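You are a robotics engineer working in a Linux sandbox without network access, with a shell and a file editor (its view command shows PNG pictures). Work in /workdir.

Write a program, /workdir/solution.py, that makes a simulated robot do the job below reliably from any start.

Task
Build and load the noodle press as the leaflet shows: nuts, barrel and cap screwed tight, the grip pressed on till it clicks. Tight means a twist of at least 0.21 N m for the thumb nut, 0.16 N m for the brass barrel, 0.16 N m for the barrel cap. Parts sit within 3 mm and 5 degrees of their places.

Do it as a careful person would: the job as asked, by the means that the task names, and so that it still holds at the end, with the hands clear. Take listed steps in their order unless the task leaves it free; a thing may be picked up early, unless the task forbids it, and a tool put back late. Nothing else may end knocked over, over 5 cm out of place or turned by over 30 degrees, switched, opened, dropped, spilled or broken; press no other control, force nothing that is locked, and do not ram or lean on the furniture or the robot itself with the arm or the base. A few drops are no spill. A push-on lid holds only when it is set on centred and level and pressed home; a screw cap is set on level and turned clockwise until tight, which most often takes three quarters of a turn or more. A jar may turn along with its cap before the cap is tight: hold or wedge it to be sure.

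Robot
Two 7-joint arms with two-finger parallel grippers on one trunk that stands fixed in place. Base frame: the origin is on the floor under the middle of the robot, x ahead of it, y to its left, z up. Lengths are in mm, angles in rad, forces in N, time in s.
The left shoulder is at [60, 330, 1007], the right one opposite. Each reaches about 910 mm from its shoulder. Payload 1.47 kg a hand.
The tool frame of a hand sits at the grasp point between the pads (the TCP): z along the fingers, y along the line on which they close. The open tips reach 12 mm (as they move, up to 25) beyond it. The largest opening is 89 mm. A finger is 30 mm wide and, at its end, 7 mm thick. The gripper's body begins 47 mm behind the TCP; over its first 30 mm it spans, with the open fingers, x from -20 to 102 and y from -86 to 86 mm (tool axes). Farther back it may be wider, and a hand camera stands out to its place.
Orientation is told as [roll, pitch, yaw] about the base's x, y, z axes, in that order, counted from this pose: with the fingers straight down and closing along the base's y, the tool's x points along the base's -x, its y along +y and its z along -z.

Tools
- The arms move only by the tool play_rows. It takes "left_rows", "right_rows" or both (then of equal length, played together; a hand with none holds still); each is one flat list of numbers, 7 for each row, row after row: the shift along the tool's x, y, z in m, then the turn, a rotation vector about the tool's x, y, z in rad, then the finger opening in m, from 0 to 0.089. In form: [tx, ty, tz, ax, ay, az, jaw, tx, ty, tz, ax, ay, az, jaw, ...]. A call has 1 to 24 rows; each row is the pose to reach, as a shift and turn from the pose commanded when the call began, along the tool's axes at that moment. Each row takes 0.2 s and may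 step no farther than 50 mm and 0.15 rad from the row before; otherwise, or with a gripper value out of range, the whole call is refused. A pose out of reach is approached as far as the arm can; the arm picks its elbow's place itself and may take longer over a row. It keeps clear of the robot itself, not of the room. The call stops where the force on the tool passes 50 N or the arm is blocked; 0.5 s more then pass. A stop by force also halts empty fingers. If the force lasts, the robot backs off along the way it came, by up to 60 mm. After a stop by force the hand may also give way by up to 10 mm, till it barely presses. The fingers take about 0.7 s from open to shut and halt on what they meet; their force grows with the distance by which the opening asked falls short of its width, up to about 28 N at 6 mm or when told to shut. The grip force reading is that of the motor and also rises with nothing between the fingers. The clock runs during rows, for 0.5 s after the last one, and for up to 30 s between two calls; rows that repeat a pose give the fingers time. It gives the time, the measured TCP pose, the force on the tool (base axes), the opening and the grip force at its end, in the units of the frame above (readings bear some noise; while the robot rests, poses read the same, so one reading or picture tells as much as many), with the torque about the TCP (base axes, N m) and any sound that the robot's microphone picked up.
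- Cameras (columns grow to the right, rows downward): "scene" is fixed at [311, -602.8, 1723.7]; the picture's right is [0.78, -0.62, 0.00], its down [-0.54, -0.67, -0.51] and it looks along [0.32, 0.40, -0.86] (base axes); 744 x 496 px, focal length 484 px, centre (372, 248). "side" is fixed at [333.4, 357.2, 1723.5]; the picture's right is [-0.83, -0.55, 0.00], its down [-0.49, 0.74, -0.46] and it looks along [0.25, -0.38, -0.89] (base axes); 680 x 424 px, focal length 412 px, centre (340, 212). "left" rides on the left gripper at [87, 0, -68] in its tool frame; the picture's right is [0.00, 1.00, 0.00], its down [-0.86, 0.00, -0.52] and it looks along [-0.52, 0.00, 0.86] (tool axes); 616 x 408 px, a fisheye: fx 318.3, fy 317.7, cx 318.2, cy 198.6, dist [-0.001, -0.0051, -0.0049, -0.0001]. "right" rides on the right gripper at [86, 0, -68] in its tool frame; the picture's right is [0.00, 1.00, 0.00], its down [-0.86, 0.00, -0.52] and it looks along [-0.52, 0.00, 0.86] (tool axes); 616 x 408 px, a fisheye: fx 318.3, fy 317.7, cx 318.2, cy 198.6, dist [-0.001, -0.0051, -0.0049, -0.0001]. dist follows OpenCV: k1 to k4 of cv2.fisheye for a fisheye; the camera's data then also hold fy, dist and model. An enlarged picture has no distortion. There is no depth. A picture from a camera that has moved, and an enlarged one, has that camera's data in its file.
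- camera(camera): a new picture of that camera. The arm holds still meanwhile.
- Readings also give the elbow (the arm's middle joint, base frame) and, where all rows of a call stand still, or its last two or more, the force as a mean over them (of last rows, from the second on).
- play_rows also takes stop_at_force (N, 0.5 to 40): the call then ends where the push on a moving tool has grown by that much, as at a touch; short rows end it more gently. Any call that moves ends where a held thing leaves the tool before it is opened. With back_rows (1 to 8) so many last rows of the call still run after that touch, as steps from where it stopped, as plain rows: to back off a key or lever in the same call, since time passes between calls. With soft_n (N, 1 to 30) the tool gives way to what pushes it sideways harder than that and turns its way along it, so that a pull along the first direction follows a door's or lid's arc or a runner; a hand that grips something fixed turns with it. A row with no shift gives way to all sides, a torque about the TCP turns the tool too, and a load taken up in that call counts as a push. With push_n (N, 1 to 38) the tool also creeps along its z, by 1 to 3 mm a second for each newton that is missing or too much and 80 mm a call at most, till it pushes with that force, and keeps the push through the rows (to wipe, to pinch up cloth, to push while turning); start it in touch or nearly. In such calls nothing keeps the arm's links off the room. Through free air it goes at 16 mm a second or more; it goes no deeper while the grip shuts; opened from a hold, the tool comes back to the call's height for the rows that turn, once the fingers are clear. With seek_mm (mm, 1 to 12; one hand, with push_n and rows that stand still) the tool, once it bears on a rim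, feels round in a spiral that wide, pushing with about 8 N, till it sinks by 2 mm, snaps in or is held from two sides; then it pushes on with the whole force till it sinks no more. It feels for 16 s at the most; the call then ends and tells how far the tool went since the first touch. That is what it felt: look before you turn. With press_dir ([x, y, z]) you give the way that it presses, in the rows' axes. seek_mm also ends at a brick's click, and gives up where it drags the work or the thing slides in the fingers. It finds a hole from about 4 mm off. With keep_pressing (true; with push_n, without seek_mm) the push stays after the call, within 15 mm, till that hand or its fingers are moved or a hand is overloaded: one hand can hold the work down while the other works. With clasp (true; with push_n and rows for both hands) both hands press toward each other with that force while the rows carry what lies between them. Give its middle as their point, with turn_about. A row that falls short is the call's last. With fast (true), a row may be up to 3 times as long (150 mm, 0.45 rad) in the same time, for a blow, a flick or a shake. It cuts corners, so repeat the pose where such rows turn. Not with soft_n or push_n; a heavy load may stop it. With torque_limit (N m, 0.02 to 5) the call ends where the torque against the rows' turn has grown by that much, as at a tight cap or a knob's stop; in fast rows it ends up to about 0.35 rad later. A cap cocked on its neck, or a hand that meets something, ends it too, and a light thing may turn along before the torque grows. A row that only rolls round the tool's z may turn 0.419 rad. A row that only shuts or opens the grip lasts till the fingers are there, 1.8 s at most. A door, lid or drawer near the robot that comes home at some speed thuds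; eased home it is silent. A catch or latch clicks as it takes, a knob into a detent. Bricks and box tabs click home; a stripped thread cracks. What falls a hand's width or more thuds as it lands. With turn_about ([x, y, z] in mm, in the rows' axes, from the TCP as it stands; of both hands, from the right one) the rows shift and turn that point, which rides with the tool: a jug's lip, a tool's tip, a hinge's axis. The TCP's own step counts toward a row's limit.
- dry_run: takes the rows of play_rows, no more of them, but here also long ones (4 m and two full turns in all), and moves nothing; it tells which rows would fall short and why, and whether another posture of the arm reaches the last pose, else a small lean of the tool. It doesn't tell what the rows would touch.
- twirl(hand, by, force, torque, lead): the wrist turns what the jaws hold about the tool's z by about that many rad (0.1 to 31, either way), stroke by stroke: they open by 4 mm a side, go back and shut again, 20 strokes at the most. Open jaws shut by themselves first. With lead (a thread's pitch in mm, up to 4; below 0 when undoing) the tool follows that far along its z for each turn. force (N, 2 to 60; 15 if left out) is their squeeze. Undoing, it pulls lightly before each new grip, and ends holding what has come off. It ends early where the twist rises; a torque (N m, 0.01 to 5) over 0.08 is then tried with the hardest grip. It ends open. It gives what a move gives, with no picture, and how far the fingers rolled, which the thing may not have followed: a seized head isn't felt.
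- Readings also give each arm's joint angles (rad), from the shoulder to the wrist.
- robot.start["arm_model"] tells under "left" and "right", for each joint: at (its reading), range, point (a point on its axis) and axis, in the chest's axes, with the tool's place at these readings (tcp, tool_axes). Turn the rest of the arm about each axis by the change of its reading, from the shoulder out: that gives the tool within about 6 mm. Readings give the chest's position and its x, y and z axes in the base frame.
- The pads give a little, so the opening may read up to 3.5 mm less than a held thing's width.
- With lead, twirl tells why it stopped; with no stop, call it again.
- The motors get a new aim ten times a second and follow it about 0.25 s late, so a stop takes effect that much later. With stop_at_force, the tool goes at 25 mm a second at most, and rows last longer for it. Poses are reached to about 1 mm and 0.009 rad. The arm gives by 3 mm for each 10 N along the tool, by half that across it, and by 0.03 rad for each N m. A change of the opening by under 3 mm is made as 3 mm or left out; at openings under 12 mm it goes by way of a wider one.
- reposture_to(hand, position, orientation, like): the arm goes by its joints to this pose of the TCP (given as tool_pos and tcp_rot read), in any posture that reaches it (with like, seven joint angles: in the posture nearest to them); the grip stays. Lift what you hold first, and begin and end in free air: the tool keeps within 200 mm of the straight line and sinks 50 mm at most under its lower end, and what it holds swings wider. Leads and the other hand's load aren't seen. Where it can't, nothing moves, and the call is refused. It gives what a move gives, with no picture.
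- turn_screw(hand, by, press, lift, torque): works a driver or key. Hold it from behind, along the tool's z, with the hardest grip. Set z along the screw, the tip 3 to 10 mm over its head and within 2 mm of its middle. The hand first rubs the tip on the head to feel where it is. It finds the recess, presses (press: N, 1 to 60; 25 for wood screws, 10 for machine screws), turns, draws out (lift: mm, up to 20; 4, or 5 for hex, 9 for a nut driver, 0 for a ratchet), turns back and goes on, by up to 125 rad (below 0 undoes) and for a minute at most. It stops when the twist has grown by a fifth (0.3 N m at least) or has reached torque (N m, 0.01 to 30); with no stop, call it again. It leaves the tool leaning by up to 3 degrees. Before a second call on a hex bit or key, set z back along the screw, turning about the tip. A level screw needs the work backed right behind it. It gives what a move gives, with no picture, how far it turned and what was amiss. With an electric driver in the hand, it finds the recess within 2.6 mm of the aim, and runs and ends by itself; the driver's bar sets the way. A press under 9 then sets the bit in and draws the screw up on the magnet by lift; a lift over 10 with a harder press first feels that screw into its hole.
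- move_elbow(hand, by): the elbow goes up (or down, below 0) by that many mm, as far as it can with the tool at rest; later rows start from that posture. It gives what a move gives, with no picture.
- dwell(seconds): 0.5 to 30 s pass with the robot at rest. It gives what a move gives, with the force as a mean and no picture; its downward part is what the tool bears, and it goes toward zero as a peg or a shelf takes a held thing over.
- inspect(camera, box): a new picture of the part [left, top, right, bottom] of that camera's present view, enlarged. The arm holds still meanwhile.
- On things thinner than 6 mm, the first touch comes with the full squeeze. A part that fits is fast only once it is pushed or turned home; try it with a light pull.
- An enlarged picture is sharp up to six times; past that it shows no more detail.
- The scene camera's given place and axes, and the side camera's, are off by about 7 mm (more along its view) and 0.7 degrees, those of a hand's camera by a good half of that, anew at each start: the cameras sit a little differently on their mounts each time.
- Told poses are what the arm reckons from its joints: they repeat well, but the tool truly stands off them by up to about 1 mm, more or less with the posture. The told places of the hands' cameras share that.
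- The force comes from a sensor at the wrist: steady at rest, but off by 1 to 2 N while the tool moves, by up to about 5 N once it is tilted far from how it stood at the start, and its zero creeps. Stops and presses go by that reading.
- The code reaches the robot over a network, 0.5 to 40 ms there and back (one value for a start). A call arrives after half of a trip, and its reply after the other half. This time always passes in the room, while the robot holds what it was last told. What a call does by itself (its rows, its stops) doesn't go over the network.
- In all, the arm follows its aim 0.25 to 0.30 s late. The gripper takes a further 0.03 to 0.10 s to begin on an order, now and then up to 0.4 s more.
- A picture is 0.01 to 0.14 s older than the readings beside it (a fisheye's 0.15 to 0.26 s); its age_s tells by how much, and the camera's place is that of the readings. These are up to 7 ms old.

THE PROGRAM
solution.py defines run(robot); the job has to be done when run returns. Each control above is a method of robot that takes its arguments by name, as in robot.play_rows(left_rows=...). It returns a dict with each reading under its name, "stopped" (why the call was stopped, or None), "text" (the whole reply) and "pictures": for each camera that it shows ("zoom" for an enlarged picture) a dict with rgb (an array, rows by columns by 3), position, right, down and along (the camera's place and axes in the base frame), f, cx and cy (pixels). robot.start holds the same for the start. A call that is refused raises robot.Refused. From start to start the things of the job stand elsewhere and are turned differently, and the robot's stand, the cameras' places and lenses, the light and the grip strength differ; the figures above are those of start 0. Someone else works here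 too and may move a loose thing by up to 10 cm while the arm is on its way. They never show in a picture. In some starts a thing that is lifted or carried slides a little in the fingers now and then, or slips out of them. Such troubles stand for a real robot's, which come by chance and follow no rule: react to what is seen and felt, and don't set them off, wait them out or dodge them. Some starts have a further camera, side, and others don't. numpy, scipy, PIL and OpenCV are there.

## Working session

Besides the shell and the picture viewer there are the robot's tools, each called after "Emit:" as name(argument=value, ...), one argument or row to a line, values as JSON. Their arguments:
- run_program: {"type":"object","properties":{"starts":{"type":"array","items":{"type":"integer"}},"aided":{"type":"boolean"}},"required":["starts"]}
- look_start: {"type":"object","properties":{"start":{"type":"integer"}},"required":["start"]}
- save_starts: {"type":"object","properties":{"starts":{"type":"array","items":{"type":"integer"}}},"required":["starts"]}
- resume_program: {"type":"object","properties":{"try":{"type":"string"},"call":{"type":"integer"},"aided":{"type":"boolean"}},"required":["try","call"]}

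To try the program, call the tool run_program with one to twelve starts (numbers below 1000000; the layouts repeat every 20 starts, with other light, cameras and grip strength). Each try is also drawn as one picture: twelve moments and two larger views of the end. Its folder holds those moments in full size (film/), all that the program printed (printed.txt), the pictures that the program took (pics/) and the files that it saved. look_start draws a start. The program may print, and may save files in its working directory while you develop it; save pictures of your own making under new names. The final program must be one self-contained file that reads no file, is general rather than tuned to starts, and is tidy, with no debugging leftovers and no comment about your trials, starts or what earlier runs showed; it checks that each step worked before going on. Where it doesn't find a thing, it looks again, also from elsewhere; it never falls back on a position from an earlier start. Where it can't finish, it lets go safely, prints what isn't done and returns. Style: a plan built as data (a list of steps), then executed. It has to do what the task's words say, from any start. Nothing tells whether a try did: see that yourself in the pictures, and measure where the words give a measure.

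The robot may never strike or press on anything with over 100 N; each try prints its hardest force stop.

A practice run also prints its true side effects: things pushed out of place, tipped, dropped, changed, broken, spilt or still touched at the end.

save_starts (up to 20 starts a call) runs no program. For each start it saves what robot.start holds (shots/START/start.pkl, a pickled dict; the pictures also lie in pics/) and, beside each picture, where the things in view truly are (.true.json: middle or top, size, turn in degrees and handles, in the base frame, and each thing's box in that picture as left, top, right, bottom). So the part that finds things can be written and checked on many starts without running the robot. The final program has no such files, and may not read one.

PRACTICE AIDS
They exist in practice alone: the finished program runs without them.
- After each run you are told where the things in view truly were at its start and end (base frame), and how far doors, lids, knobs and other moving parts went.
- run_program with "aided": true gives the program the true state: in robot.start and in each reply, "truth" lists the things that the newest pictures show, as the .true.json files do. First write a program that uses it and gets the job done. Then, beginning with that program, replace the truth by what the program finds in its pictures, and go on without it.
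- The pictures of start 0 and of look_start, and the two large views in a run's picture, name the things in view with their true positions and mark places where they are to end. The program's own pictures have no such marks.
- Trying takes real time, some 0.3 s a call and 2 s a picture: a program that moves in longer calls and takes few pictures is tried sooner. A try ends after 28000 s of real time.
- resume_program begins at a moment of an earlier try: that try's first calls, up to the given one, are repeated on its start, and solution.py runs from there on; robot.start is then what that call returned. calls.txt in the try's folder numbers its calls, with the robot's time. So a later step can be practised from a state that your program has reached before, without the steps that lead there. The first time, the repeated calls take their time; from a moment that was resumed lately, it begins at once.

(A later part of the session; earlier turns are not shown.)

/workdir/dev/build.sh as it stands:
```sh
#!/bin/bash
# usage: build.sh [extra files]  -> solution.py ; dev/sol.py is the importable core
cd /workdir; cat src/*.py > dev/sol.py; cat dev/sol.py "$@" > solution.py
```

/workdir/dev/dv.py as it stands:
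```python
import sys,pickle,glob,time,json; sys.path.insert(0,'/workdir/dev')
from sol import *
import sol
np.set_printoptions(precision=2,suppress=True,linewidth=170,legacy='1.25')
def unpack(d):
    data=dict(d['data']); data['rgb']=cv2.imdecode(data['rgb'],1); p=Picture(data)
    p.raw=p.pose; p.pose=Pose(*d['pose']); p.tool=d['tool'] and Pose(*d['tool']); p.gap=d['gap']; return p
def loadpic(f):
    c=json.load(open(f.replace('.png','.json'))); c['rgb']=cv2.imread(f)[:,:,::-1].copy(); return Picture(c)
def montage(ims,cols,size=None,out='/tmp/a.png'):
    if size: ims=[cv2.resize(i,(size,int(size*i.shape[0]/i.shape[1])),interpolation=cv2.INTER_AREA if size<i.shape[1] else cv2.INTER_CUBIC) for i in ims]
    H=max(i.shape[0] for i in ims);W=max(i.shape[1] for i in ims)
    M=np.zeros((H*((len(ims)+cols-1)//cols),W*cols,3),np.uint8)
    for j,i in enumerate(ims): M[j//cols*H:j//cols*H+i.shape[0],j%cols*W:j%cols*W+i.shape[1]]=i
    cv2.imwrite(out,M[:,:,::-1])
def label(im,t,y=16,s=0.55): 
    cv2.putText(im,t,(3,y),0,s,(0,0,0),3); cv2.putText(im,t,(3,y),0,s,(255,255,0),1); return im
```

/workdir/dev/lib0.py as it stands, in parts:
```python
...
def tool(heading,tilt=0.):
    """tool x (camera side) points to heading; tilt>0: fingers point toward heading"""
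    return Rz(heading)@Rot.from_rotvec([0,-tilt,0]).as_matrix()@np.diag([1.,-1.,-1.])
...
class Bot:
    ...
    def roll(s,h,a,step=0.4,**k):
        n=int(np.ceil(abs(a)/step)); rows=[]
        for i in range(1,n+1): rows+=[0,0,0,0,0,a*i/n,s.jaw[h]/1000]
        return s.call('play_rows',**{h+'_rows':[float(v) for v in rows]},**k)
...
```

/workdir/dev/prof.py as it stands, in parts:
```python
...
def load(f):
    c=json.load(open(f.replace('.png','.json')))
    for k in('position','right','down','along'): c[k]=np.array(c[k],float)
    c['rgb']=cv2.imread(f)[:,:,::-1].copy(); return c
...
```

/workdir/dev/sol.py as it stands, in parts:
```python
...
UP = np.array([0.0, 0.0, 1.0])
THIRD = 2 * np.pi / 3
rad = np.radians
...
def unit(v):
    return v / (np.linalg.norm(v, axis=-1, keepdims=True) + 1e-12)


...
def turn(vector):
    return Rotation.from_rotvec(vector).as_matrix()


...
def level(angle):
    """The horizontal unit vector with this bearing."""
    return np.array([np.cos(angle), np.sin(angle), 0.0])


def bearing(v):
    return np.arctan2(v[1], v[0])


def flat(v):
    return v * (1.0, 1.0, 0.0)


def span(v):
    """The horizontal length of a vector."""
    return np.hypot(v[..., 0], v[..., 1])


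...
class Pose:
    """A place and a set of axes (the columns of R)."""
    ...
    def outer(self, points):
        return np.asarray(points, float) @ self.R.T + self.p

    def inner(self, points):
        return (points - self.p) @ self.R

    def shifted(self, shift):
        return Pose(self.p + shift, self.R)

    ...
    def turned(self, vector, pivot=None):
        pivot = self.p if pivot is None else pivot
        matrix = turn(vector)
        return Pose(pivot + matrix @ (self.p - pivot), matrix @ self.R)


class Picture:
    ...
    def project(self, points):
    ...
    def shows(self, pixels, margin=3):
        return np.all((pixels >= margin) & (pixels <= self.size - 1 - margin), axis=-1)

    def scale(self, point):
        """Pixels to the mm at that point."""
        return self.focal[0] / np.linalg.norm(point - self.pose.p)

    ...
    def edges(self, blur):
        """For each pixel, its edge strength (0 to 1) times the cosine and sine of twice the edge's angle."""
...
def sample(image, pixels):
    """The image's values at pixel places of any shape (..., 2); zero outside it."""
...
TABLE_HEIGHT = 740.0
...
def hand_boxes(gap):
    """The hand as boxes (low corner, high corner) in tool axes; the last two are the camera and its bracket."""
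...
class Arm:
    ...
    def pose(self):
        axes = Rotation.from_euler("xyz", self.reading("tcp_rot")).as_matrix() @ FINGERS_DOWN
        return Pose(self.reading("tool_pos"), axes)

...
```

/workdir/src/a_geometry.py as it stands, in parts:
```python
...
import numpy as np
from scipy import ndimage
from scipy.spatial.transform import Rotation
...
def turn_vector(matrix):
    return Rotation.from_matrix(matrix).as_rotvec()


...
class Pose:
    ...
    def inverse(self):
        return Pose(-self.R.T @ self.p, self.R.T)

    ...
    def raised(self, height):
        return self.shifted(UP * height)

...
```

Emit:
run_program(
  starts=[3],
  aided=true,
)

```text
start 3: the program ran to its end; ended at 72 s after 39 calls; force stops 0; side effects: none; picture: runs/007_start3/film.png
truly, at the start (base frame, mm): press base middle [662.0, -65.0, 799.0], turned 89.0 degrees; catching cup middle [763.0, -239.0, 756.0], turned 6.0 degrees; press yoke middle [693.0, 160.0, 750.0], turned -90.0 degrees; press leg middle [644.0, 350.0, 787.0], turned -118.0 degrees; press leg middle [688.0, 326.0, 787.0], turned -118.0 degrees; press leg middle [732.0, 302.0, 787.0], turned -118.0 degrees; noodle die middle [781.0, -325.0, 748.0], turned -166.0 degrees; dough roll middle [658.0, -410.0, 757.0], turned 57.0 degrees; press plunger middle [660.0, -302.0, 783.0], turned -159.0 degrees; thumb nut middle [847.0, -59.0, 748.0], turned 8.0 degrees; thumb nut middle [793.0, 77.0, 748.0], turned -91.0 degrees; thumb nut middle [591.0, 208.0, 748.0], turned 115.0 degrees; brass barrel middle [749.0, -411.0, 767.0], turned 98.0 degrees; barrel cap middle [551.0, -287.0, 748.0], turned -52.0 degrees; plunger grip middle [547.0, -377.0, 755.0], turned -113.0 degrees
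truly, at the end (base frame, mm): press base middle [662.0, -65.0, 799.0], turned 89.0 degrees; catching cup middle [763.0, -239.0, 756.0], turned 6.0 degrees; press yoke middle [693.0, 160.0, 750.0], turned -90.0 degrees; press leg middle [644.0, 350.0, 787.0], turned -118.0 degrees; press leg middle [688.0, 326.0, 787.0], turned -118.0 degrees; press leg middle [732.0, 302.0, 787.0], turned -118.0 degrees; noodle die middle [781.0, -325.0, 748.0], turned -166.0 degrees; dough roll middle [658.0, -410.0, 757.0], turned 57.0 degrees; press plunger middle [660.0, -302.0, 783.0], turned -159.0 degrees; thumb nut middle [847.0, -59.0, 748.0], turned 8.0 degrees; thumb nut middle [793.0, 77.0, 748.0], turned -91.0 degrees; thumb nut middle [591.0, 208.0, 748.0], turned 115.0 degrees; brass barrel middle [749.0, -411.0, 767.0], turned 98.0 degrees; barrel cap middle [551.0, -287.0, 748.0], turned -52.0 degrees; plunger grip middle [547.0, -377.0, 755.0], turned -113.0 degrees; green cruet middle [140.0, -810.0, 797.0], turned -180.0 degrees
[ 0.305 -0.339 -0.246  1.99  -0.086  1.48   2.702] [ 0.058 -0.328 -0.045  1.993 -0.017  1.475  2.635] 1.0999999999999996 None
[ 1.988 -1.145 -1.784  2.826  0.476 -0.82   1.597]
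[ 0.337 -0.56  -0.833  1.965 -0.4    1.576  0.382] [-0.771 -0.326 -0.024  1.991 -0.007  1.478  0.003] 2.0 None
[-0.04  -0.319  0.033  1.984  0.009  1.482 -2.623] [-0.04  -0.319  0.033  1.984  0.01   1.482 -2.623] 0.8000000000000043 None
[ 0.124 -0.023 -0.019  2.773 -2.45   0.545 -0.314]
[-0.555 -0.335 -0.199  1.993 -0.063  1.475  0.059] [-0.752 -0.328 -0.04   1.993 -0.01   1.473  0.005] 1.0 None
[-0.11  -0.332  0.089  1.993  0.03   1.477  2.594] [ 0.007 -0.328 -0.005  1.991  0.     1.477  2.623] 0.8999999999999986 None
[ 0.74   0.246 -0.421  2.44   2.339  0.522  0.552]
[ 0.267 -0.518 -0.791  1.969 -0.365  1.559  0.353] [-0.77  -0.325 -0.023  1.988 -0.01   1.48   0.009] 2.0 None
```

```bash
cd /workdir; cat > /tmp/g.py <<'EOF'
import sys; sys.path.insert(0,'dev')
from dv import *
D=pickle.load(open('runs/007_start3/data.pkl','rb')); ims=[]
for n,Q,v in D:
    p=unpack(v); ex=-np.cross(UP,unit(flat(Q-p.pose.p))); W=616/p.scale(Q)*0.9; k=540/W
    xs,ys=np.meshgrid(np.arange(540)/k-W/2,np.arange(400)/k-200/k)
    im=sample(p.rgb,p.project(Q+xs[...,None]*ex-ys[...,None]*UP)).copy()
    for x in range(-100,101,10):
        for z in range(740,880,10): cv2.circle(im,(int(270+x*k),int(200-(z-Q[2])*k)),1,(255,0,255) if x==0 or z==740 else (0,255,0),-1)
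    ims.append(label(im,f'{n} {k:.2f}px/mm camz {p.pose.p[2]:.0f} d {span(Q-p.pose.p):.0f}'))
montage([i for j,i in enumerate(ims) if D[j][0] not in('catching cup','press plunger')],3)
EOF
python3 /tmp/g.py
```

```text
(no output)
```

View /tmp/a.png

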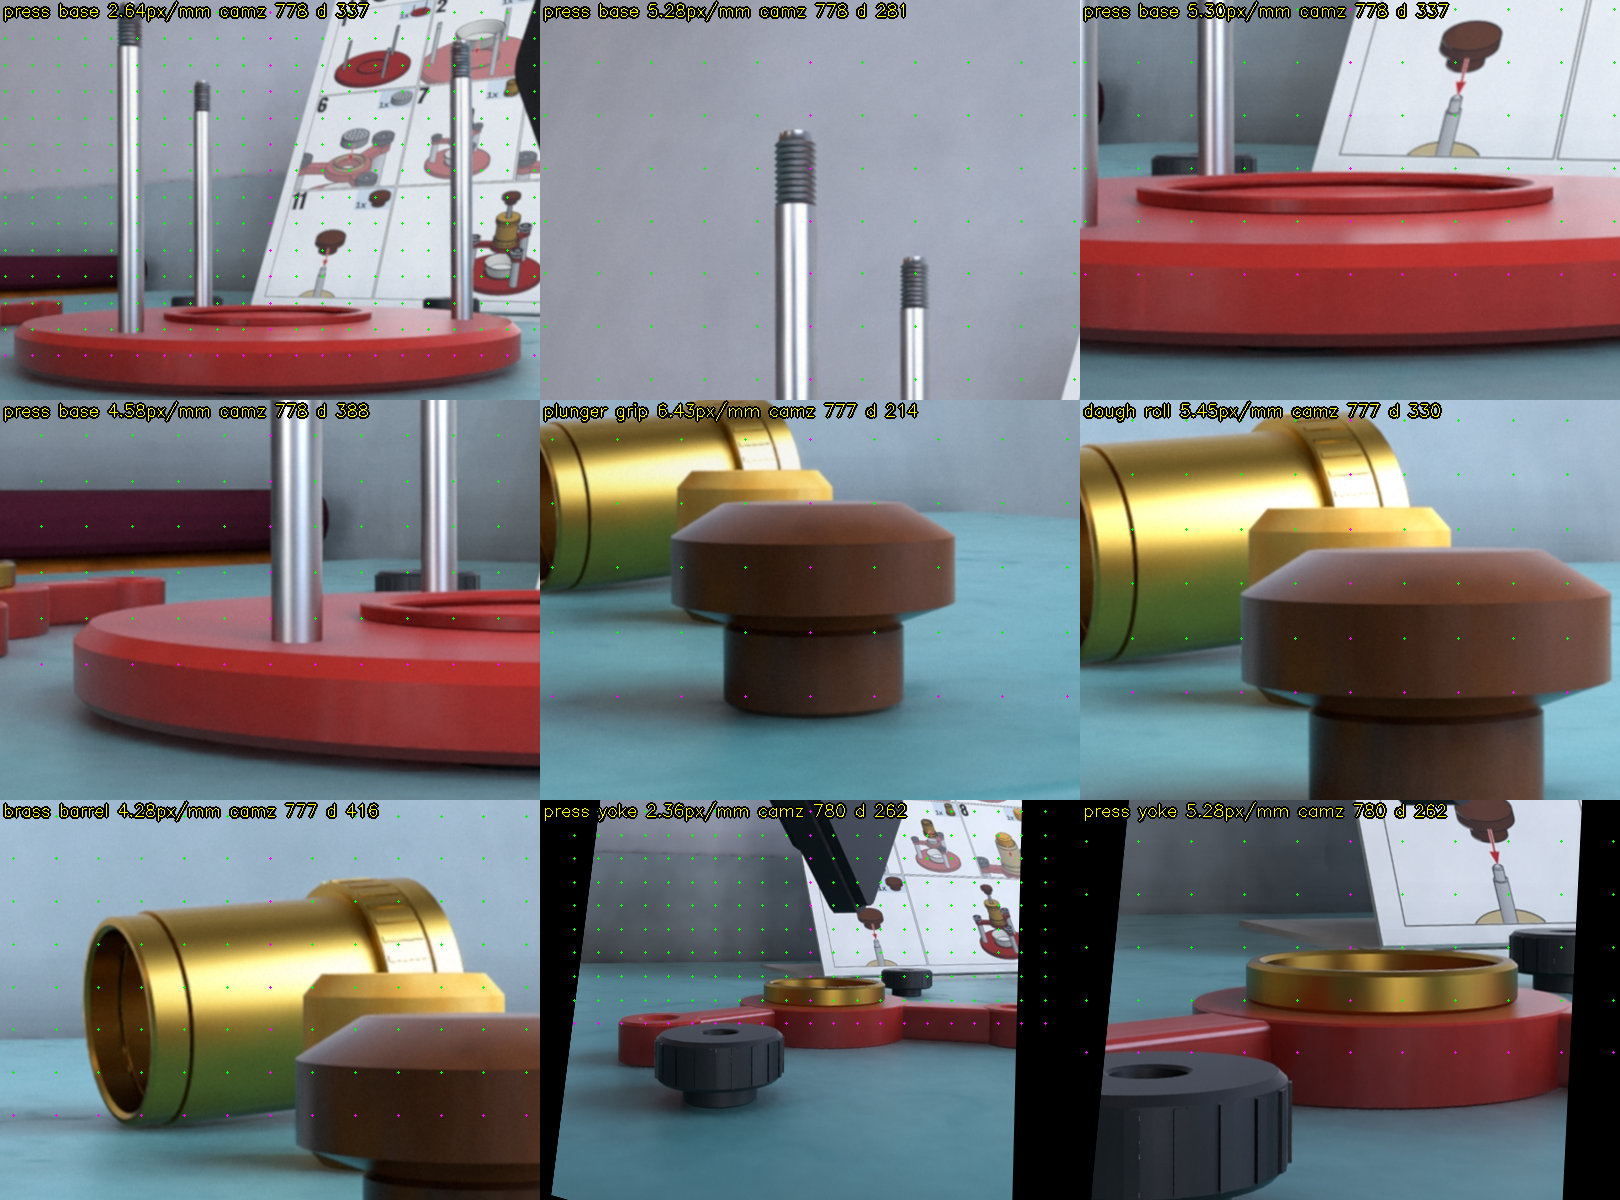

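```bash
cd /workdir; cat > src/b_shapes.py <<'EOF'
# ---------------------------------------------------------------- shapes of the parts


class Turned:
    """A body of revolution about an upright axis.

    The profile runs anticlockwise through (radius, height); a third number weighs that corner's edge.
    """

    def __init__(self, colour, profile, at=(0, 0, 0), weight=1.0):
        self.colour, self.at, self.weight = colour, np.array(at, float), weight
        self.corners = np.array([corner[:2] for corner in profile], float)
        self.marks = np.array([corner[2] if len(corner) > 2 else 0.4 for corner in profile])
        self.sides = np.roll(self.corners, -1, axis=0) - self.corners
        self.normals = unit(self.sides[:, ::-1] * (1, -1))

    @staticmethod
    def _spin(radial, angles):
        radial = np.broadcast_to(radial, (len(angles), 2))
        return np.c_[radial[:, 0] * np.cos(angles), radial[:, 0] * np.sin(angles), radial[:, 1]]

    def outline(self, eye, spacing):
        """Points on the edges that face the eye, with their tangents, outward normals and weights."""
        eye, found = eye - self.at, []
        for index, (corner, side, normal) in enumerate(zip(self.corners, self.sides, self.normals)):
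            before = self.normals[index - 1]
            if corner[0] > 0:
                count = max(int(2 * np.pi * corner[0] / spacing), 10)
                angles = (np.arange(count) + 0.37 * index) * 2 * np.pi / count
                points = self._spin(corner, angles)
                faces = [np.sum(self._spin(n, angles) * (eye - points), axis=1) > 0 for n in (before, normal)]
                weights = np.where(faces[0] & faces[1], self.marks[index], 1.0) * (faces[0] | faces[1])
                found.append(np.c_[points + self.at, self._spin((1, 0), angles + np.pi / 2),
                                   self._spin(unit(before + normal), angles),
                                   weights * 2 * np.pi * corner[0] / count])
            if normal[0] > 0.05:
                reach = (corner[0] - normal[1] * (eye[2] - corner[1]) / normal[0]) / (span(eye) + 1e-9)
                count = max(int(np.linalg.norm(side) / spacing), 1)
                shares = (np.arange(count)[:, None] + 0.5) / count
                for sign in (-1, 1) if abs(reach) < 1 else ():
                    angles = np.full(count, bearing(eye) + sign * np.arccos(reach))
                    found.append(np.c_[self._spin(corner + shares * side, angles) + self.at,
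                                       self._spin(unit(side), angles), self._spin(normal, angles),
                                       np.full(count, np.linalg.norm(side) / count)])
        return np.vstack(found) * ([1] * 9 + [self.weight])

    def surface(self, spacing):
        """Points spread evenly over the surface, with their normals."""
        areas = np.linalg.norm(self.sides, axis=1) * 2 * np.pi * (self.corners[:, 0] + self.sides[:, 0] / 2)
        steps = np.arange(0.5, areas.sum() / spacing ** 2)
        places = np.interp(steps * spacing ** 2, np.r_[0, np.cumsum(areas)], np.arange(len(areas) + 1))
        index = np.minimum(places.astype(int), len(areas) - 1)
        profile = self.corners[index] + (places - index)[:, None] * self.sides[index]
        return np.c_[self._spin(profile, steps * 2.4) + self.at, self._spin(self.normals[index], steps * 2.4)]

    def hides(self, points, eye):
        """Which points this body hides from the eye."""
        start, ray = (points - self.at)[:, None], (eye - points)[:, None]
        rise = np.where(abs(self.sides[:, 1]) < 0.01, 0.01, self.sides[:, 1])
        share0, share1 = (start[..., 2] - self.corners[:, 1]) / rise, ray[..., 2] / rise
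        radius0, radius1 = self.corners[:, 0] + share0 * self.sides[:, 0], share1 * self.sides[:, 0]
        a = span(ray) ** 2 - radius1 ** 2 + 1e-9
        b = np.sum(start[..., :2] * ray[..., :2], axis=-1) - radius0 * radius1
        root = b * b - a * (span(start) ** 2 - radius0 ** 2)
        hidden = np.zeros(len(points), bool)
        for sign in (-1, 1):
            way = (-b + sign * np.sqrt(abs(root))) / a
            share = share0 + way * share1
            hidden |= np.any((root > 0) & (way > 0) & (way < 1) & (share >= 0) & (share <= 1), axis=1)
        return hidden


class Block:
    """A box between two corners, turned about the upright."""

    def __init__(self, colour, low, high, yaw=0.0, weight=1.0):
        self.colour, self.weight, self.axes = colour, weight, turn(UP * yaw)
        self.middle, self.half = np.add(low, high) / 2, np.subtract(high, low) / 2

    def outline(self, eye, spacing):
        eye, found = eye @ self.axes - self.middle, []
        for (along, one, two), a, b in itertools.product(((0, 1, 2), (1, 2, 0), (2, 0, 1)), (-1, 1), (-1, 1)):
            faces = int(a * eye[one] > self.half[one]) + int(b * eye[two] > self.half[two])
            count = max(int(2 * self.half[along] / spacing), 1)
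            tangent, corner = np.eye(3)[along], a * np.eye(3)[one] + b * np.eye(3)[two]
            points = self.middle + self.half * (corner + np.outer((2 * np.arange(count) + 1) / count - 1, tangent))
            weight = (0.0, 1.0, 0.3)[faces] * self.weight * 2 * self.half[along] / count
            found.append(np.c_[points @ self.axes.T,
                               np.tile([*self.axes @ tangent, *self.axes @ unit(corner), weight], (count, 1))])
        return np.vstack(found)

    def surface(self, spacing):
        grid = [np.linspace(-1, 1, int(np.ceil(2 * half / spacing)) + 1) for half in self.half]
        grid = np.stack(np.meshgrid(*grid), axis=-1).reshape(-1, 3)
        grid = grid[abs(grid).max(1) == 1]
        return np.c_[(self.middle + grid * self.half) @ self.axes.T, unit(np.trunc(grid)) @ self.axes.T]

    def hides(self, points, eye):
        start, ray = points @ self.axes - self.middle, (eye - points) @ self.axes + 1e-9
        near, far = np.sort([(-self.half - start) / ray, (self.half - start) / ray], axis=0)
        return np.maximum(near.max(1), 0) < np.minimum(far.min(1), 1)


STUD_CIRCLE = 72.0
STUDS = np.array([STUD_CIRCLE * level(k * THIRD) for k in range(3)])
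PLATE_TOP, STUD_TOP = 14.0, 118.0
PEG_PITCH, RACK_TOP = 50.0, 10.0

SHAPES = {
    "base": [Turned("red", [(0, 0), (90, 0), (92, 2), (92, 11.5), (89, 14), (39, 14), (39, 16.5), (36, 16.5),
                            (34, 14), (0, 14)])]
    + [Turned("mirror", [(0, 14), (4, 14, 0), (4, 104, 0), (0, 104)], at, 0.7) for at in STUDS]
    + [Turned("steel", [(0, 104), (4, 104), (4, 116.5), (3, 118), (0, 118)], at, 3) for at in STUDS],
    "cup": [Turned("white", [(0, 0), (31, 0), (40.5, 31), (38.5, 31), (29.5, 2), (0, 2)])],
    "leg": [Turned("mirror", [(4.8, 0, 0), (9, 0, 0), (9, 74.4, 0), (4.8, 73.5, 0)], weight=0.3),
            Turned("steel", [(4.8, 73.5, 1), (9, 74.4, 1), (8.4, 75), (6.3, 75)])],
    "rack": [Block("wood", (-75, -25, 0), (75, 25, RACK_TOP))],
    "yoke": [Turned("red", [(17, 0), (33, 0), (33, 14), (20.5, 14, 0), (20.5, 12, 0.2), (17, 12)]),
             Turned("brass", [(20.5, 14), (25, 14, 1), (25, 20), (22, 20), (20.5, 18.5)])]
    + [Turned("red", [(5, 0), (12, 0), (12, 14), (7, 14), (5, 12, 1)], at) for at in STUDS]
    + [Block("red", (30, -9, 1), (64, 9, 13), k * THIRD) for k in range(3)],
    "nut": [Turned("black", [(4.3, 0), (9, 0), (9, 5), (14.7, 5), (14.7, 15), (13.7, 16), (4.3, 16, 1)])],
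    "die": [Turned("mirror", [(0, 0), (18.6, 0), (19.8, 1.2), (19.8, 14.8, 0), (0, 14.8)], weight=0.5),
            Turned("steel", [(0, 14.8), (19.8, 14.8, 1), (18.6, 16, 0.6), (0, 16)])],
    "barrel": [Turned("brass", [(24, 0, 0.7), (28, 0, 0.7), (28, 6), (28, 18), (25, 20), (25, 66), (24, 67, 0.2),
                                (24, 75, 0.7), (22, 75), (20.8, 73.5, 0.7), (20.8, 8), (24, 6, 0.2)])],
    "dough": [Turned("dough", [(0, 0), (15, 0), (18.5, 4), (18.5, 31, 0.2), (14.8, 35), (0, 35)])],
    "plunger": [Turned("white", [(0, 0), (18, 0), (19.8, 2), (19.8, 15, 0.2), (18.8, 16, 0.2), (0, 16)]),
                Turned("mirror", [(0, 16), (5.5, 16, 1), (5.5, 75), (4, 75, 0.2), (4, 86), (3, 87), (0, 87)])],
    "cap": [Turned("brass", [(24.5, 0), (28, 0), (28, 10), (28, 15), (27, 16), (7.8, 16), (6.3, 14.5, 1),
                             (6.3, 10), (24.5, 10)])],
    "grip": [Turned("brown", [(0, 0), (14, 0), (14, 13), (22, 15), (22, 25, 0.1), (14, 31, 0), (0, 31)])],
}


@dataclass(eq=False)
class Thing:
    """A part, and where it is believed to be. Its pose has its origin in the middle of its underside."""
    kind: str
    pose: Pose
    score: float = 0.0

    @property
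    def solids(self):
        return SHAPES[self.kind]

    @property
    def points(self):
        return self.pose.outer(SKINS[self.kind])

    @property
    def middle(self):
        return self.pose.outer(UP * HEIGHT[self.kind] / 2)

    @property
    def axis(self):
        return self.pose.R[:, 2]

    def at(self, pose):
        return replace(self, pose=pose)

    def hides(self, points, eye):
        return np.any([solid.hides(self.pose.inner(points), self.pose.inner(eye)) for solid in self.solids], axis=0)


SKINS = {kind: np.vstack([solid.surface(13 if kind == "base" else 7)[:, :3] for solid in solids])
         for kind, solids in SHAPES.items()}
HEIGHT = {kind: max(solid.surface(1.5)[:, 2].max() for solid in solids) for kind, solids in SHAPES.items()}
RADIUS = {kind: span(skin).max() for kind, skin in SKINS.items()}


EOF
cat > src/e_fit.py <<'EOF'
# ---------------------------------------------------------------- fitting shapes to pictures

SLIDE_X, SLIDE_Y, SLIDE_Z, TURN_X, TURN_Y, TURN_Z = np.eye(6)


def in_sight(picture, points, things):
    """Which points the picture shows, unhidden by the things or by the hand that took it."""
    eye = picture.pose.p
    seen = picture.shows(picture.project(points))
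    for thing in things:
        seen[seen] &= ~thing.hides(points[seen], eye)
    if picture.tool is not None:
        for low, high in hand_boxes(picture.gap)[[0, 1, 2, 5, 6, 7, 10]]:
            seen[seen] &= ~Block("", low - 1, high + 1).hides(picture.tool.inner(points[seen]), picture.tool.inner(eye))
    return seen


class Outline:
    """The edges that some things should show in a picture."""

    def __init__(self, picture, things, others=(), count=400):
        def trace(spacing):
            rows = []
            for thing in things:
                part = np.vstack([solid.outline(thing.pose.inner(picture.pose.p), spacing) for solid in thing.solids])
                rows.append(np.c_[thing.pose.outer(part[:, :3]), part[:, 3:6] @ thing.pose.R.T,
                                  part[:, 6:9] @ thing.pose.R.T, part[:, 9]])
            rows = np.vstack(rows)
            return rows[rows[:, 9] > 0]

        def shown(rows):
            return in_sight(picture, rows[:, :3] + 0.3 * rows[:, 6:9], [*things, *others])

        self.picture = picture
        rows = trace(max(6.0 * shown(trace(6.0)).sum() / count, 0.5))
        rows = rows[shown(rows)]
        self.points, self.tangents, self.weights = rows[:, :3], rows[:, 3:6], rows[:, 9]
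        self.length = self.weights.sum()
        self.weights = self.weights / max(self.length, 1e-9)
        self.pixels = picture.project(self.points)
        self.along = unit(picture.project(self.points + 0.1 * self.tangents) - self.pixels)
        self.across = self.along[:, ::-1] * (1, -1)

    def flow(self, motions, pivot):
        """How far each pixel moves for one unit of each motion (a shift and a turn about the pivot)."""
        moves = [motion[:3] + np.cross(motion[3:], self.points - pivot) for motion in motions]
        return np.array([self.picture.project(self.points + 1e-3 * move) - self.pixels for move in moves]) * 1e3

    def agreement(self, pixels, blur):
        """How well the picture's edges run along the outline laid at these pixels, from about 0 to 1."""
        nx, ny = self.across.T
        return np.einsum("...nk,nk->...", sample(self.picture.edges(blur), pixels),
                         np.c_[nx * nx - ny * ny, 2 * nx * ny] * self.weights[:, None])

    def nearest_edges(self, within):
        """For each point, how many pixels across the outline the likeliest edge lies, and how clear it is."""
        offsets = np.arange(-2.5 * within - 1, 2.5 * within + 1.01, 0.5)
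        line = self.pixels[:, None] + offsets[:, None] * self.across[:, None]
        tones = sum(sample(self.picture.tones(0.9), line + k * self.along[:, None]) for k in (-2, 0, 2)) / 3
        steps = 3.0 * np.sqrt(np.mean((tones[:, 2:] - tones[:, :-2]) ** 2, axis=2))
        before, here, after, offsets = steps[:, :-2], steps[:, 1:-1], steps[:, 2:], offsets[2:-2]
        clear = here ** 2 / (here ** 2 + 10 ** 2) * ((here > before) & (here >= after))
        best = np.arange(len(here)), np.argmax(clear * np.sqrt(here) * np.exp(-0.5 * (offsets / within) ** 2), axis=1)
        fine = 0.25 * (after - before)[best] / np.maximum((2 * here - before - after)[best], 1e-6)
        return offsets[best[1]] + np.clip(fine, -0.25, 0.25), clear[best]


def moved(things, motion, pivot):
    return [thing.at(thing.pose.turned(motion[3:], pivot).shifted(motion[:3])) for thing in things]


def sweep(picture, things, motions, ranges, others=(), steps=12):
    """Moves the things together, within a range for each motion, to where their edges agree best."""
    pivot = things[0].middle
    for _ in range(4):
        outline = Outline(picture, things, others, 250)
        if len(outline.points) < 20:
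            break
        flow = outline.flow(motions, pivot)
        speeds = np.sqrt(np.mean(np.sum(flow ** 2, axis=2), axis=1))
        blur = float(np.clip(np.ceil(max(np.multiply(ranges, speeds)) / steps), 1, 12))
        axes = [np.linspace(-r, r, 2 * min(int(np.ceil(r * s / blur)), 2 * steps) + 1) for r, s in zip(ranges, speeds)]
        grid = np.stack(np.meshgrid(*axes), axis=-1).reshape(-1, len(motions))
        scores = np.concatenate([outline.agreement(outline.pixels + np.tensordot(part, flow, 1), blur)
                                 for part in np.array_split(grid, len(grid) // 3000 + 1)])
        motion = grid[np.argmax(scores)] @ np.array(motions)
        things, pivot, ranges = moved(things, motion, pivot), pivot + motion[:3], 3 * blur / speeds
        if blur < 2:
            break
    return things


def snap(picture, things, motions, others=(), doubts=None):
    """Draws the things onto the nearest edges; gives them and the share of their outline that was found.

    doubts tell how far each motion is expected to go; without them the motions are free.
    """
    pivot, gone = things[0].middle, np.zeros(len(motions))
    stiffness = np.diag(1e-3 / np.square(doubts if doubts is not None else np.full(len(motions), 30.0)))
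    found = 0.0
    for within in (3.0, 2.0, 1.5, 1.0):
        outline = Outline(picture, things, others, 500)
        if len(outline.points) < 20:
            return things, 0.0
        offsets, clear = outline.nearest_edges(within)
        slopes = np.einsum("mnk,nk->nm", outline.flow(motions, pivot), outline.across)
        step = np.zeros(len(motions))
        for _ in range(6):
            weights = outline.weights * clear / (1 + ((offsets - slopes @ step) / (0.6 * within)) ** 2) ** 2
            step = np.linalg.solve(slopes.T * weights @ slopes + stiffness, slopes.T @ (weights * offsets) - stiffness @ gone)
        found = outline.weights @ (clear * (abs(offsets - slopes @ step) < max(1.2, 0.3 * picture.scale(pivot))))
        motion = step @ np.array(motions)
        things, pivot, gone = moved(things, motion, pivot), pivot + motion[:3], gone + step
    return things, found


EOF
cat >> dev/dv.py <<'EOF'
KIND={'press base':'base','catching cup':'cup','press yoke':'yoke','press leg':'leg','noodle die':'die','dough roll':'dough','press plunger':'plunger','thumb nut':'nut','brass barrel':'barrel','barrel cap':'cap','plunger grip':'grip','peg board':'rack'}
def truth_thing(t):
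    k=KIND[t['name']]; c=np.array(t['centre'],float)
    R=turn(UP*rad(t['yaw']+90))
    if t['tilt']>5: R=turn(UP*rad(t['yaw']))@turn([0,rad(t['tilt']),0])
    p=c-R[:,2]*HEIGHT[k]/2
    if t['tilt']<1: p[2]=t['foot_top_z'][0]
    return Thing(k,Pose(p,R))
def overlay(pic,things,others=(),k=1,n=900,crop=False,im=None):
    im=cv2.resize(pic.rgb,None,fx=k,fy=k,interpolation=cv2.INTER_CUBIC) if im is None else im
    o=Outline(pic,things,others,n)
    for u in (o.pixels+0.5)*k-0.5: cv2.circle(im,(int(round(u[0])),int(round(u[1]))),0 if k<1.5 else 1,(0,255,0) if things[0].kind in('base','yoke') else (255,0,255),-1)
    if crop and len(o.pixels):
        lo=o.pixels.min(0)*k; hi=o.pixels.max(0)*k; c=(lo+hi)/2; h=max(hi-lo)/2*1.12
        im=cv2.getRectSubPix(im,(int(2*h),int(2*h)),(float(int(c[0])),float(int(c[1]))))
    return im
EOF
dev/build.sh; cat > /tmp/g.py <<'EOF'
import sys; sys.path.insert(0,'dev')
from dv import *
print(HEIGHT,RADIUS)
ims=[]
D=pickle.load(open(f'runs/006_start24/data.pkl','rb'))
for n,v,q in D['views'][4:]:
    pic=unpack(v); n='press base' if n=='cal' else n
    th=min([truth_thing(t) for t in D['truth'] if t['name']==n],key=lambda t:np.linalg.norm(pic.project(t.middle)-308))
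    t0=time.time(); M=[SLIDE_X,SLIDE_Y]; Rg=[10,10]
    if th.kind in('base','yoke','barrel'): M+=[TURN_Z]; Rg+=[0.1]
    cands=[th]
    if th.kind=='barrel': cands=[th.at(th.pose.turned(UP*a,th.middle)) for a in (0,np.pi)]
    res=[snap(pic,sweep(pic,[c],M,Rg),M+[SLIDE_Z]) for c in cands]
    (f,),q=max(res,key=lambda r:r[1])
    print(n,f.middle-th.middle,round(q,2),round(time.time()-t0,2))
    ims.append(overlay(pic,[f],k=2,crop=True,n=500))
montage(ims,4,400)
EOF
python3 /tmp/g.py
```

```text
{'base': 118.0, 'cup': 31.0, 'leg': 75.0, 'rack': 10.0, 'yoke': 20.0, 'nut': 16.0, 'die': 16.0, 'barrel': 75.0, 'dough': 35.0, 'plunger': 87.0, 'cap': 16.0, 'grip': 31.0} {'base': 92.00000000000001, 'cup': 40.452327388315695, 'leg': 9.000000000000002, 'rack': 79.05694150420949, 'yoke': 83.97674058835501, 'nut': 14.700000000000001, 'die': 19.800000000000004, 'barrel': 28.000000000000004, 'dough': 18.500000000000004, 'plunger': 19.800000000000004, 'cap': 28.000000000000004, 'grip': 22.000000000000004}
press base [ 1.28 -5.43  3.71] 0.51 0.28
press base [ 1.85 -4.95  5.09] 0.59 0.24
press plunger [ 6.27 -1.01  6.44] 0.63 0.16
plunger grip [ 6.62 -1.98  5.38] 0.78 0.16
dough roll [5.2  0.1  3.97] 0.85 0.16
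brass barrel [ 4.4   1.85 -0.62] 0.47 0.33
catching cup [ 3.81 -0.44  1.87] 0.36 0.15
barrel cap [2.87 1.05 0.27] 0.49 0.16
noodle die [4.55 2.01 1.49] 0.51 0.15
press yoke [-14.23   9.42   2.07] 0.45 0.22
thumb nut [1.65 1.58 3.01] 0.51 0.16
press leg [2.54 0.83 2.61] 0.65 0.12
```

View /tmp/a.png

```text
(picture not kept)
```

```bash
cd /workdir; cat >> src/e_fit.py <<'EOF'
def mount_error(pictures, sightings):
    """How a hand camera sits off its told place, from pictures of one thing and its fitted pose in each.

    Gives that error in tool axes, the thing where it truly is, and the mean miss that is left, in mm.
    """
    marks = []
    for picture, thing in zip(pictures, sightings):
        outline = Outline(picture, [thing], count=300)
        offsets, clear = outline.nearest_edges(1.0)
        weights = np.sqrt(outline.weights * clear * (abs(offsets) < 1.5)) / picture.scale(thing.middle)
        marks.append((thing.pose.inner(outline.points), outline.pixels + offsets[:, None] * outline.across,
                      outline.across * weights[:, None]))

    def unpack(x):
        return Pose(x[:3], turn(x[3:6] / 100)), sightings[0].pose.turned(UP * x[9] / 100).shifted(x[6:9])

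    def misses(x):
        error, pose = unpack(x)
        rows = [np.sum((picture.project((picture.tool @ error.inverse() @ picture.tool.inverse() @ pose).outer(points))
                        - pixels) * across, axis=1) for picture, (points, pixels, across) in zip(pictures, marks)]
        return np.concatenate([*rows, x[:3] / 60, x[3:6] / 12, [(pose.p[2] - TABLE_HEIGHT) / 30, x[9] / 100]])

    fit = least_squares(misses, np.zeros(10))
    error, pose = unpack(fit.x)
    return error, sightings[0].at(pose), np.sqrt(2 * fit.cost / len(pictures))


EOF
sed -i 's/^from scipy import ndimage/from scipy import ndimage\nfrom scipy.optimize import least_squares/' src/a_geometry.py
python3 - <<'EOF'
s=open('/workdir/dev/dv.py').read()
s=s.replace("    if t['tilt']<1: p[2]","    if k=='yoke': p=p-18*R[:,0]\n    if t['tilt']<1: p[2]")
open('/workdir/dev/dv.py','w').write(s)
EOF
dev/build.sh; cat > dev/cal.py <<'EOF'
import sys; sys.path.insert(0,'/workdir/dev')
from dv import *
XYZ=[SLIDE_X,SLIDE_Y,SLIDE_Z]; allv=[]
for s in (21,24,28,29,31):
    D=pickle.load(open(f'runs/006_start{s}/data.pkl','rb'))
    th=[truth_thing(t) for t in D['truth'] if t['name']=='press base'][0]
    pics=[unpack(v) for n,v,q in D['views'] if n=='cal']; E=Pose(np.zeros(3))
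    fits=[snap(p,sweep(p,sweep(p,[th],[SLIDE_X,SLIDE_Y,TURN_Z],[15,15,0.1]),XYZ,[3,3,10]),XYZ+[TURN_Z])[0][0] for p in pics]
    for it in range(2):
        e,b,m=mount_error(pics,fits); E=e@E
        for p in pics: p.pose=p.tool@e@p.tool.inverse()@p.pose
        res=[snap(p,[b],XYZ+[TURN_Z]) for p in pics]; fits=[r[0][0] for r in res]
    print(s,'E',E.p,np.degrees(turn_vector(E.R)),'base',b.pose.p-th.pose.p,'miss',round(m,3),'q',np.round([r[1] for r in res],2))
    print('    ',*[(f.pose.p-b.pose.p).round(1) for f in fits])
    allv+=[(p,f) for p,f in zip(pics,fits)]
    for n,v,q in D['views'][6:]:
        p=unpack(v); p.pose=p.tool@E@p.tool.inverse()@p.pose
        t=min([truth_thing(t) for t in D['truth'] if t['name']==n],key=lambda t:np.linalg.norm(p.project(t.middle)-308))
        M=[SLIDE_X,SLIDE_Y]+[TURN_Z]*(t.kind in('yoke','barrel')); Rg=[5,5,0.1][:len(M)]
        t1=t.at(t.pose.raised(b.pose.p[2]-740))
        c=[t1.at(t1.pose.turned(UP*a,t1.middle)) for a in ((0,np.pi) if t.kind=='barrel' else (0,))]
        (f,),q=max([snap(p,sweep(p,[x],M,Rg),M) for x in c],key=lambda r:r[1])
        (g,),q2=snap(p,[f],M+[SLIDE_Z]); f.err=(f.middle-t.middle)[:2]; f.dz=g.pose.p[2]-f.pose.p[2]; f.score=q
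        allv.append((p,f))
for k in SHAPES:
    L=[f for p,f in allv if f.kind==k and k!='base']
    if L: print(k,*[f.err.round(1) for f in L],'dz',np.round([f.dz for f in L],1),'q',np.round([f.score for f in L],2))
for p,f in allv: p._cache={}
pickle.dump(allv,open('/tmp/allv.pkl','wb'))
EOF
python3 dev/cal.py; cat > dev/radial.py <<'EOF'
import sys; sys.path.insert(0,'/workdir/dev')
from dv import *
from scipy.signal import find_peaks
allv=pickle.load(open('/tmp/allv.pkl','rb'))
def scan(kind,r0,r1,z0,z1,ats=((0,0,0),),top=7):
    rs=np.arange(r0,r1,0.1); zs=np.arange(z0,z1+.01,0.5); A=np.linspace(0,2*np.pi,72,endpoint=False); acc=np.zeros((len(zs),len(rs))); n=0
    for p,f in allv:
        if f.kind!=kind: continue
        for at in ats:
            P=np.stack(np.broadcast_arrays(rs[None,:,None]*np.cos(A),rs[None,:,None]*np.sin(A),zs[:,None,None]),-1)+at
            T=sample(p.tones(0.7),p.project(f.pose.outer(P))); g=np.sqrt((np.gradient(T,axis=1)**2).mean(-1))/0.1/p.scale(f.middle)*3
            acc+=(g/(g+25)).mean(2); n+=1
    acc/=n; m=(acc==ndimage.maximum_filter(acc,(7,7))); I=np.argwhere(m); I=I[np.argsort(-acc[m])][:top]
    print(kind,sorted([(round(rs[j],1),zs[i],round(acc[i,j],2)) for i,j in I]))
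if __name__=='__main__':
    scan('base',86,95,0,16,top=3); scan('base',30,42,12,19,top=4); scan('base',1,6,110,122,STUDS,3)
    scan('cup',36,43,27,34,top=3); scan('cup',26,33,0,6,top=2); scan('leg',3,11,70,78); scan('yoke',14,36,10,23,top=9); scan('yoke',3,14,9,17,STUDS); scan('nut',3,17,12,18)
    scan('die',16,22,12,18,top=4); scan('dough',12,21,28,37,top=3); scan('plunger',16,22,12,18,top=3); scan('plunger',1,7,72,90); scan('cap',4,10,9,18,top=4); scan('cap',24,31,8,18,top=5); scan('grip',18,25,14,28,top=3)
EOF
python3 dev/radial.py
```

```text
21 E [ 4.09  1.63 -0.84] [0.57 0.24 0.16] base [ 0.81 -0.36  0.74] miss 0.237 q [0.71 0.69 0.72 0.65 0.68 0.69]
     [-0.2 -0.1 -0.3] [-0.   0.3  0.1] [-0.  -0.1 -0.1] [-0.  -0.2  0.5] [ 0.1 -0.2  0.3] [-0.   0.1 -0.1]
24 E [-4.27  1.44  3.43] [-0.14  0.27  0.22] base [ 1.25 -1.53  0.95] miss 0.206 q [0.62 0.63 0.64 0.64 0.61 0.66]
     [-0.1 -0.1  0.3] [ 0.1  0.1 -0.3] [ 0.1 -0.1 -0.2] [ 0.1 -0.   0.2] [-0.   0.1  0.3] [-0.  -0.1  0.2]
28 E [ 2.03 -0.53 -1.36] [ 0.47  0.39 -0.4 ] base [0.99 0.29 0.83] miss 0.24 q [0.69 0.66 0.67 0.67 0.68 0.72]
     [-0.3  0.   0. ] [-0.3  0.  -0.5] [0.2 0.  0.2] [ 0.  -0.1  0.1] [ 0.  -0.1  0.1] [0.1 0.1 0. ]
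29 E [ 1.61  2.79 -2.54] [ 0.11 -0.11  0.57] base [1.88 0.52 0.78] miss 0.252 q [0.66 0.7  0.65 0.65 0.65 0.7 ]
     [-0.2 -0.1 -0.1] [ 0.  0. -0.] [ 0.1 -0.   0.4] [-0.   0.1  0. ] [0.2 0.  0.3] [-0.2  0.1 -0. ]
31 E [ 2.01  0.16 -4.5 ] [-0.2   0.13  0.34] base [-0.03 -1.48  1.05] miss 0.204 q [0.68 0.68 0.73 0.67 0.68 0.71]
     [ 0.1 -0.2  0. ] [0.1 0.1 0.2] [ 0.1 -0.1  0.2] [-0.   0.1  0.1] [-0.1 -0.   0. ] [-0.1 -0.   0.1]
cup [ 1.5 -0.3] [ 3.2 -1.4] [1.5 0.3] [1.5 1.8] [ 0.7 -1.3] dz [0.  0.5 1.5 1.5 0.2] q [0.67 0.64 0.38 0.38 0.64]
leg [1.  1.3] [ 3.4 -0.5] [0.9 1.9] [1.2 0.6] [ 0.4 -1. ] dz [-1.4 -3.7 -1.  -4.  -3.8] q [0.51 0.46 0.53 0.58 0.51]
yoke [ 1.9 -0.9] [ 2.  -0.5] [ 1.2 -0.2] [0.4 0.3] dz [-2.1 -2.7 -3.4 -4.4] q [0.44 0.35 0.39 0.38]
nut [ 1.9 -0.3] [ 0.4 -2. ] [1.4 1.1] [ 1.3 -0.1] [ 1.7 -1.2] dz [3.1 2.4 2.5 1.8 2.8] q [0.55 0.62 0.63 0.61 0.61]
die [1.1 0.4] [ 3.  -0.5] [0.2 0.7] [1.6 1.1] [ 1.8 -0.4] dz [0.7 1.  0.7 0.7 1.3] q [0.68 0.67 0.71 0.69 0.75]
barrel [ 1.1 -2.6] [2.6 1.2] [1.8 0.7] [ 0.2 -0.8] [ 0.1 -3. ] dz [-2.4 -1.7 -2.6 -2.1 -1.2] q [0.36 0.34 0.32 0.37 0.35]
dough [1.8 0.7] [ 1.7 -1.5] [ 4.  -0.1] [ 1.3 -0.1] [ 0.9 -1.2] dz [-1.2 -0.3  0.1 -2.2 -0.2] q [0.84 0.86 0.9  0.66 0.89]
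plunger [ 0.6 -0.7] [ 1.8 -1.5] [1.4 0. ] [1.2 1.7] [ 1.6 -1. ] dz [1.3 2.2 0.8 2.7 2.1] q [0.79 0.63 0.72 0.51 0.78]
cap [-0.1 -1.5] [ 1.6 -0.6] [2.3 0.5] [1.6 0.3] [ 1.4 -1.3] dz [-2.1 -1.1 -3.5 -0.9 -1.5] q [0.53 0.72 0.45 0.73 0.61]
grip [0.9 0.3] [ 2.8 -3.2] [0.5 1.5] [1.6 1.5] [ 0.8 -0.9] dz [-1.3  0.6 -0.2 -1.1 -0.6] q [0.76 0.78 0.83 0.71 0.76]
base [(86.0, 10.0, 0.07), (88.8, 15.5, 0.39), (92.0, 11.5, 0.54)]
base [(32.9, 16.5, 0.23), (34.3, 17.0, 0.45), (35.6, 18.0, 0.46), (38.9, 16.5, 0.41)]
base [(3.1, 117.0, 0.51), (4.1, 115.0, 0.46), (4.3, 110.0, 0.4)]
cup [(36.0, 31.0, 0.08), (38.9, 32.0, 0.44), (40.6, 31.0, 0.68)]
cup [(29.3, 6.0, 0.33), (32.7, 0.0, 0.1)]
leg [(4.5, 73.5, 0.81), (5.8, 75.0, 0.47), (7.0, 78.0, 0.11), (8.5, 75.0, 0.53), (9.0, 74.0, 0.57), (10.7, 70.0, 0.11)]
yoke [(16.1, 13.0, 0.54), (16.3, 23.0, 0.28), (19.0, 23.0, 0.49), (20.3, 19.0, 0.65), (21.3, 10.0, 0.51), (21.9, 23.0, 0.49), (22.5, 14.0, 0.52), (23.6, 19.0, 0.6), (32.8, 12.5, 0.48)]
yoke [(4.6, 11.0, 0.6), (12.3, 11.5, 0.48)]
nut [(3.0, 12.0, 0.31), (4.3, 16.0, 0.6), (6.6, 15.5, 0.07), (7.0, 14.5, 0.07), (11.4, 17.0, 0.07), (13.9, 16.5, 0.37), (14.9, 15.0, 0.4)]
die [(16.0, 12.0, 0.1), (18.7, 16.0, 0.41), (19.9, 15.0, 0.51), (21.9, 16.5, 0.08)]
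dough [(14.9, 34.5, 0.4), (15.6, 37.0, 0.23), (18.5, 30.5, 0.52)]
plunger [(16.0, 12.5, 0.04), (16.0, 17.5, 0.04), (20.0, 15.5, 0.57)]
plunger [(2.8, 72.5, 0.25), (2.9, 87.0, 0.44), (4.0, 75.0, 0.33), (4.1, 79.5, 0.28), (4.1, 84.5, 0.43), (5.4, 74.5, 0.42), (5.6, 82.0, 0.24)]
cap [(6.1, 14.5, 0.66), (7.7, 16.0, 0.45), (9.9, 15.5, 0.06), (9.9, 17.5, 0.06)]
cap [(24.0, 13.5, 0.06), (24.0, 15.5, 0.06), (26.9, 16.0, 0.45), (27.9, 14.5, 0.54), (30.0, 9.5, 0.26)]
grip [(19.5, 14.0, 0.11), (22.0, 25.0, 0.52), (22.2, 16.0, 0.22)]
```

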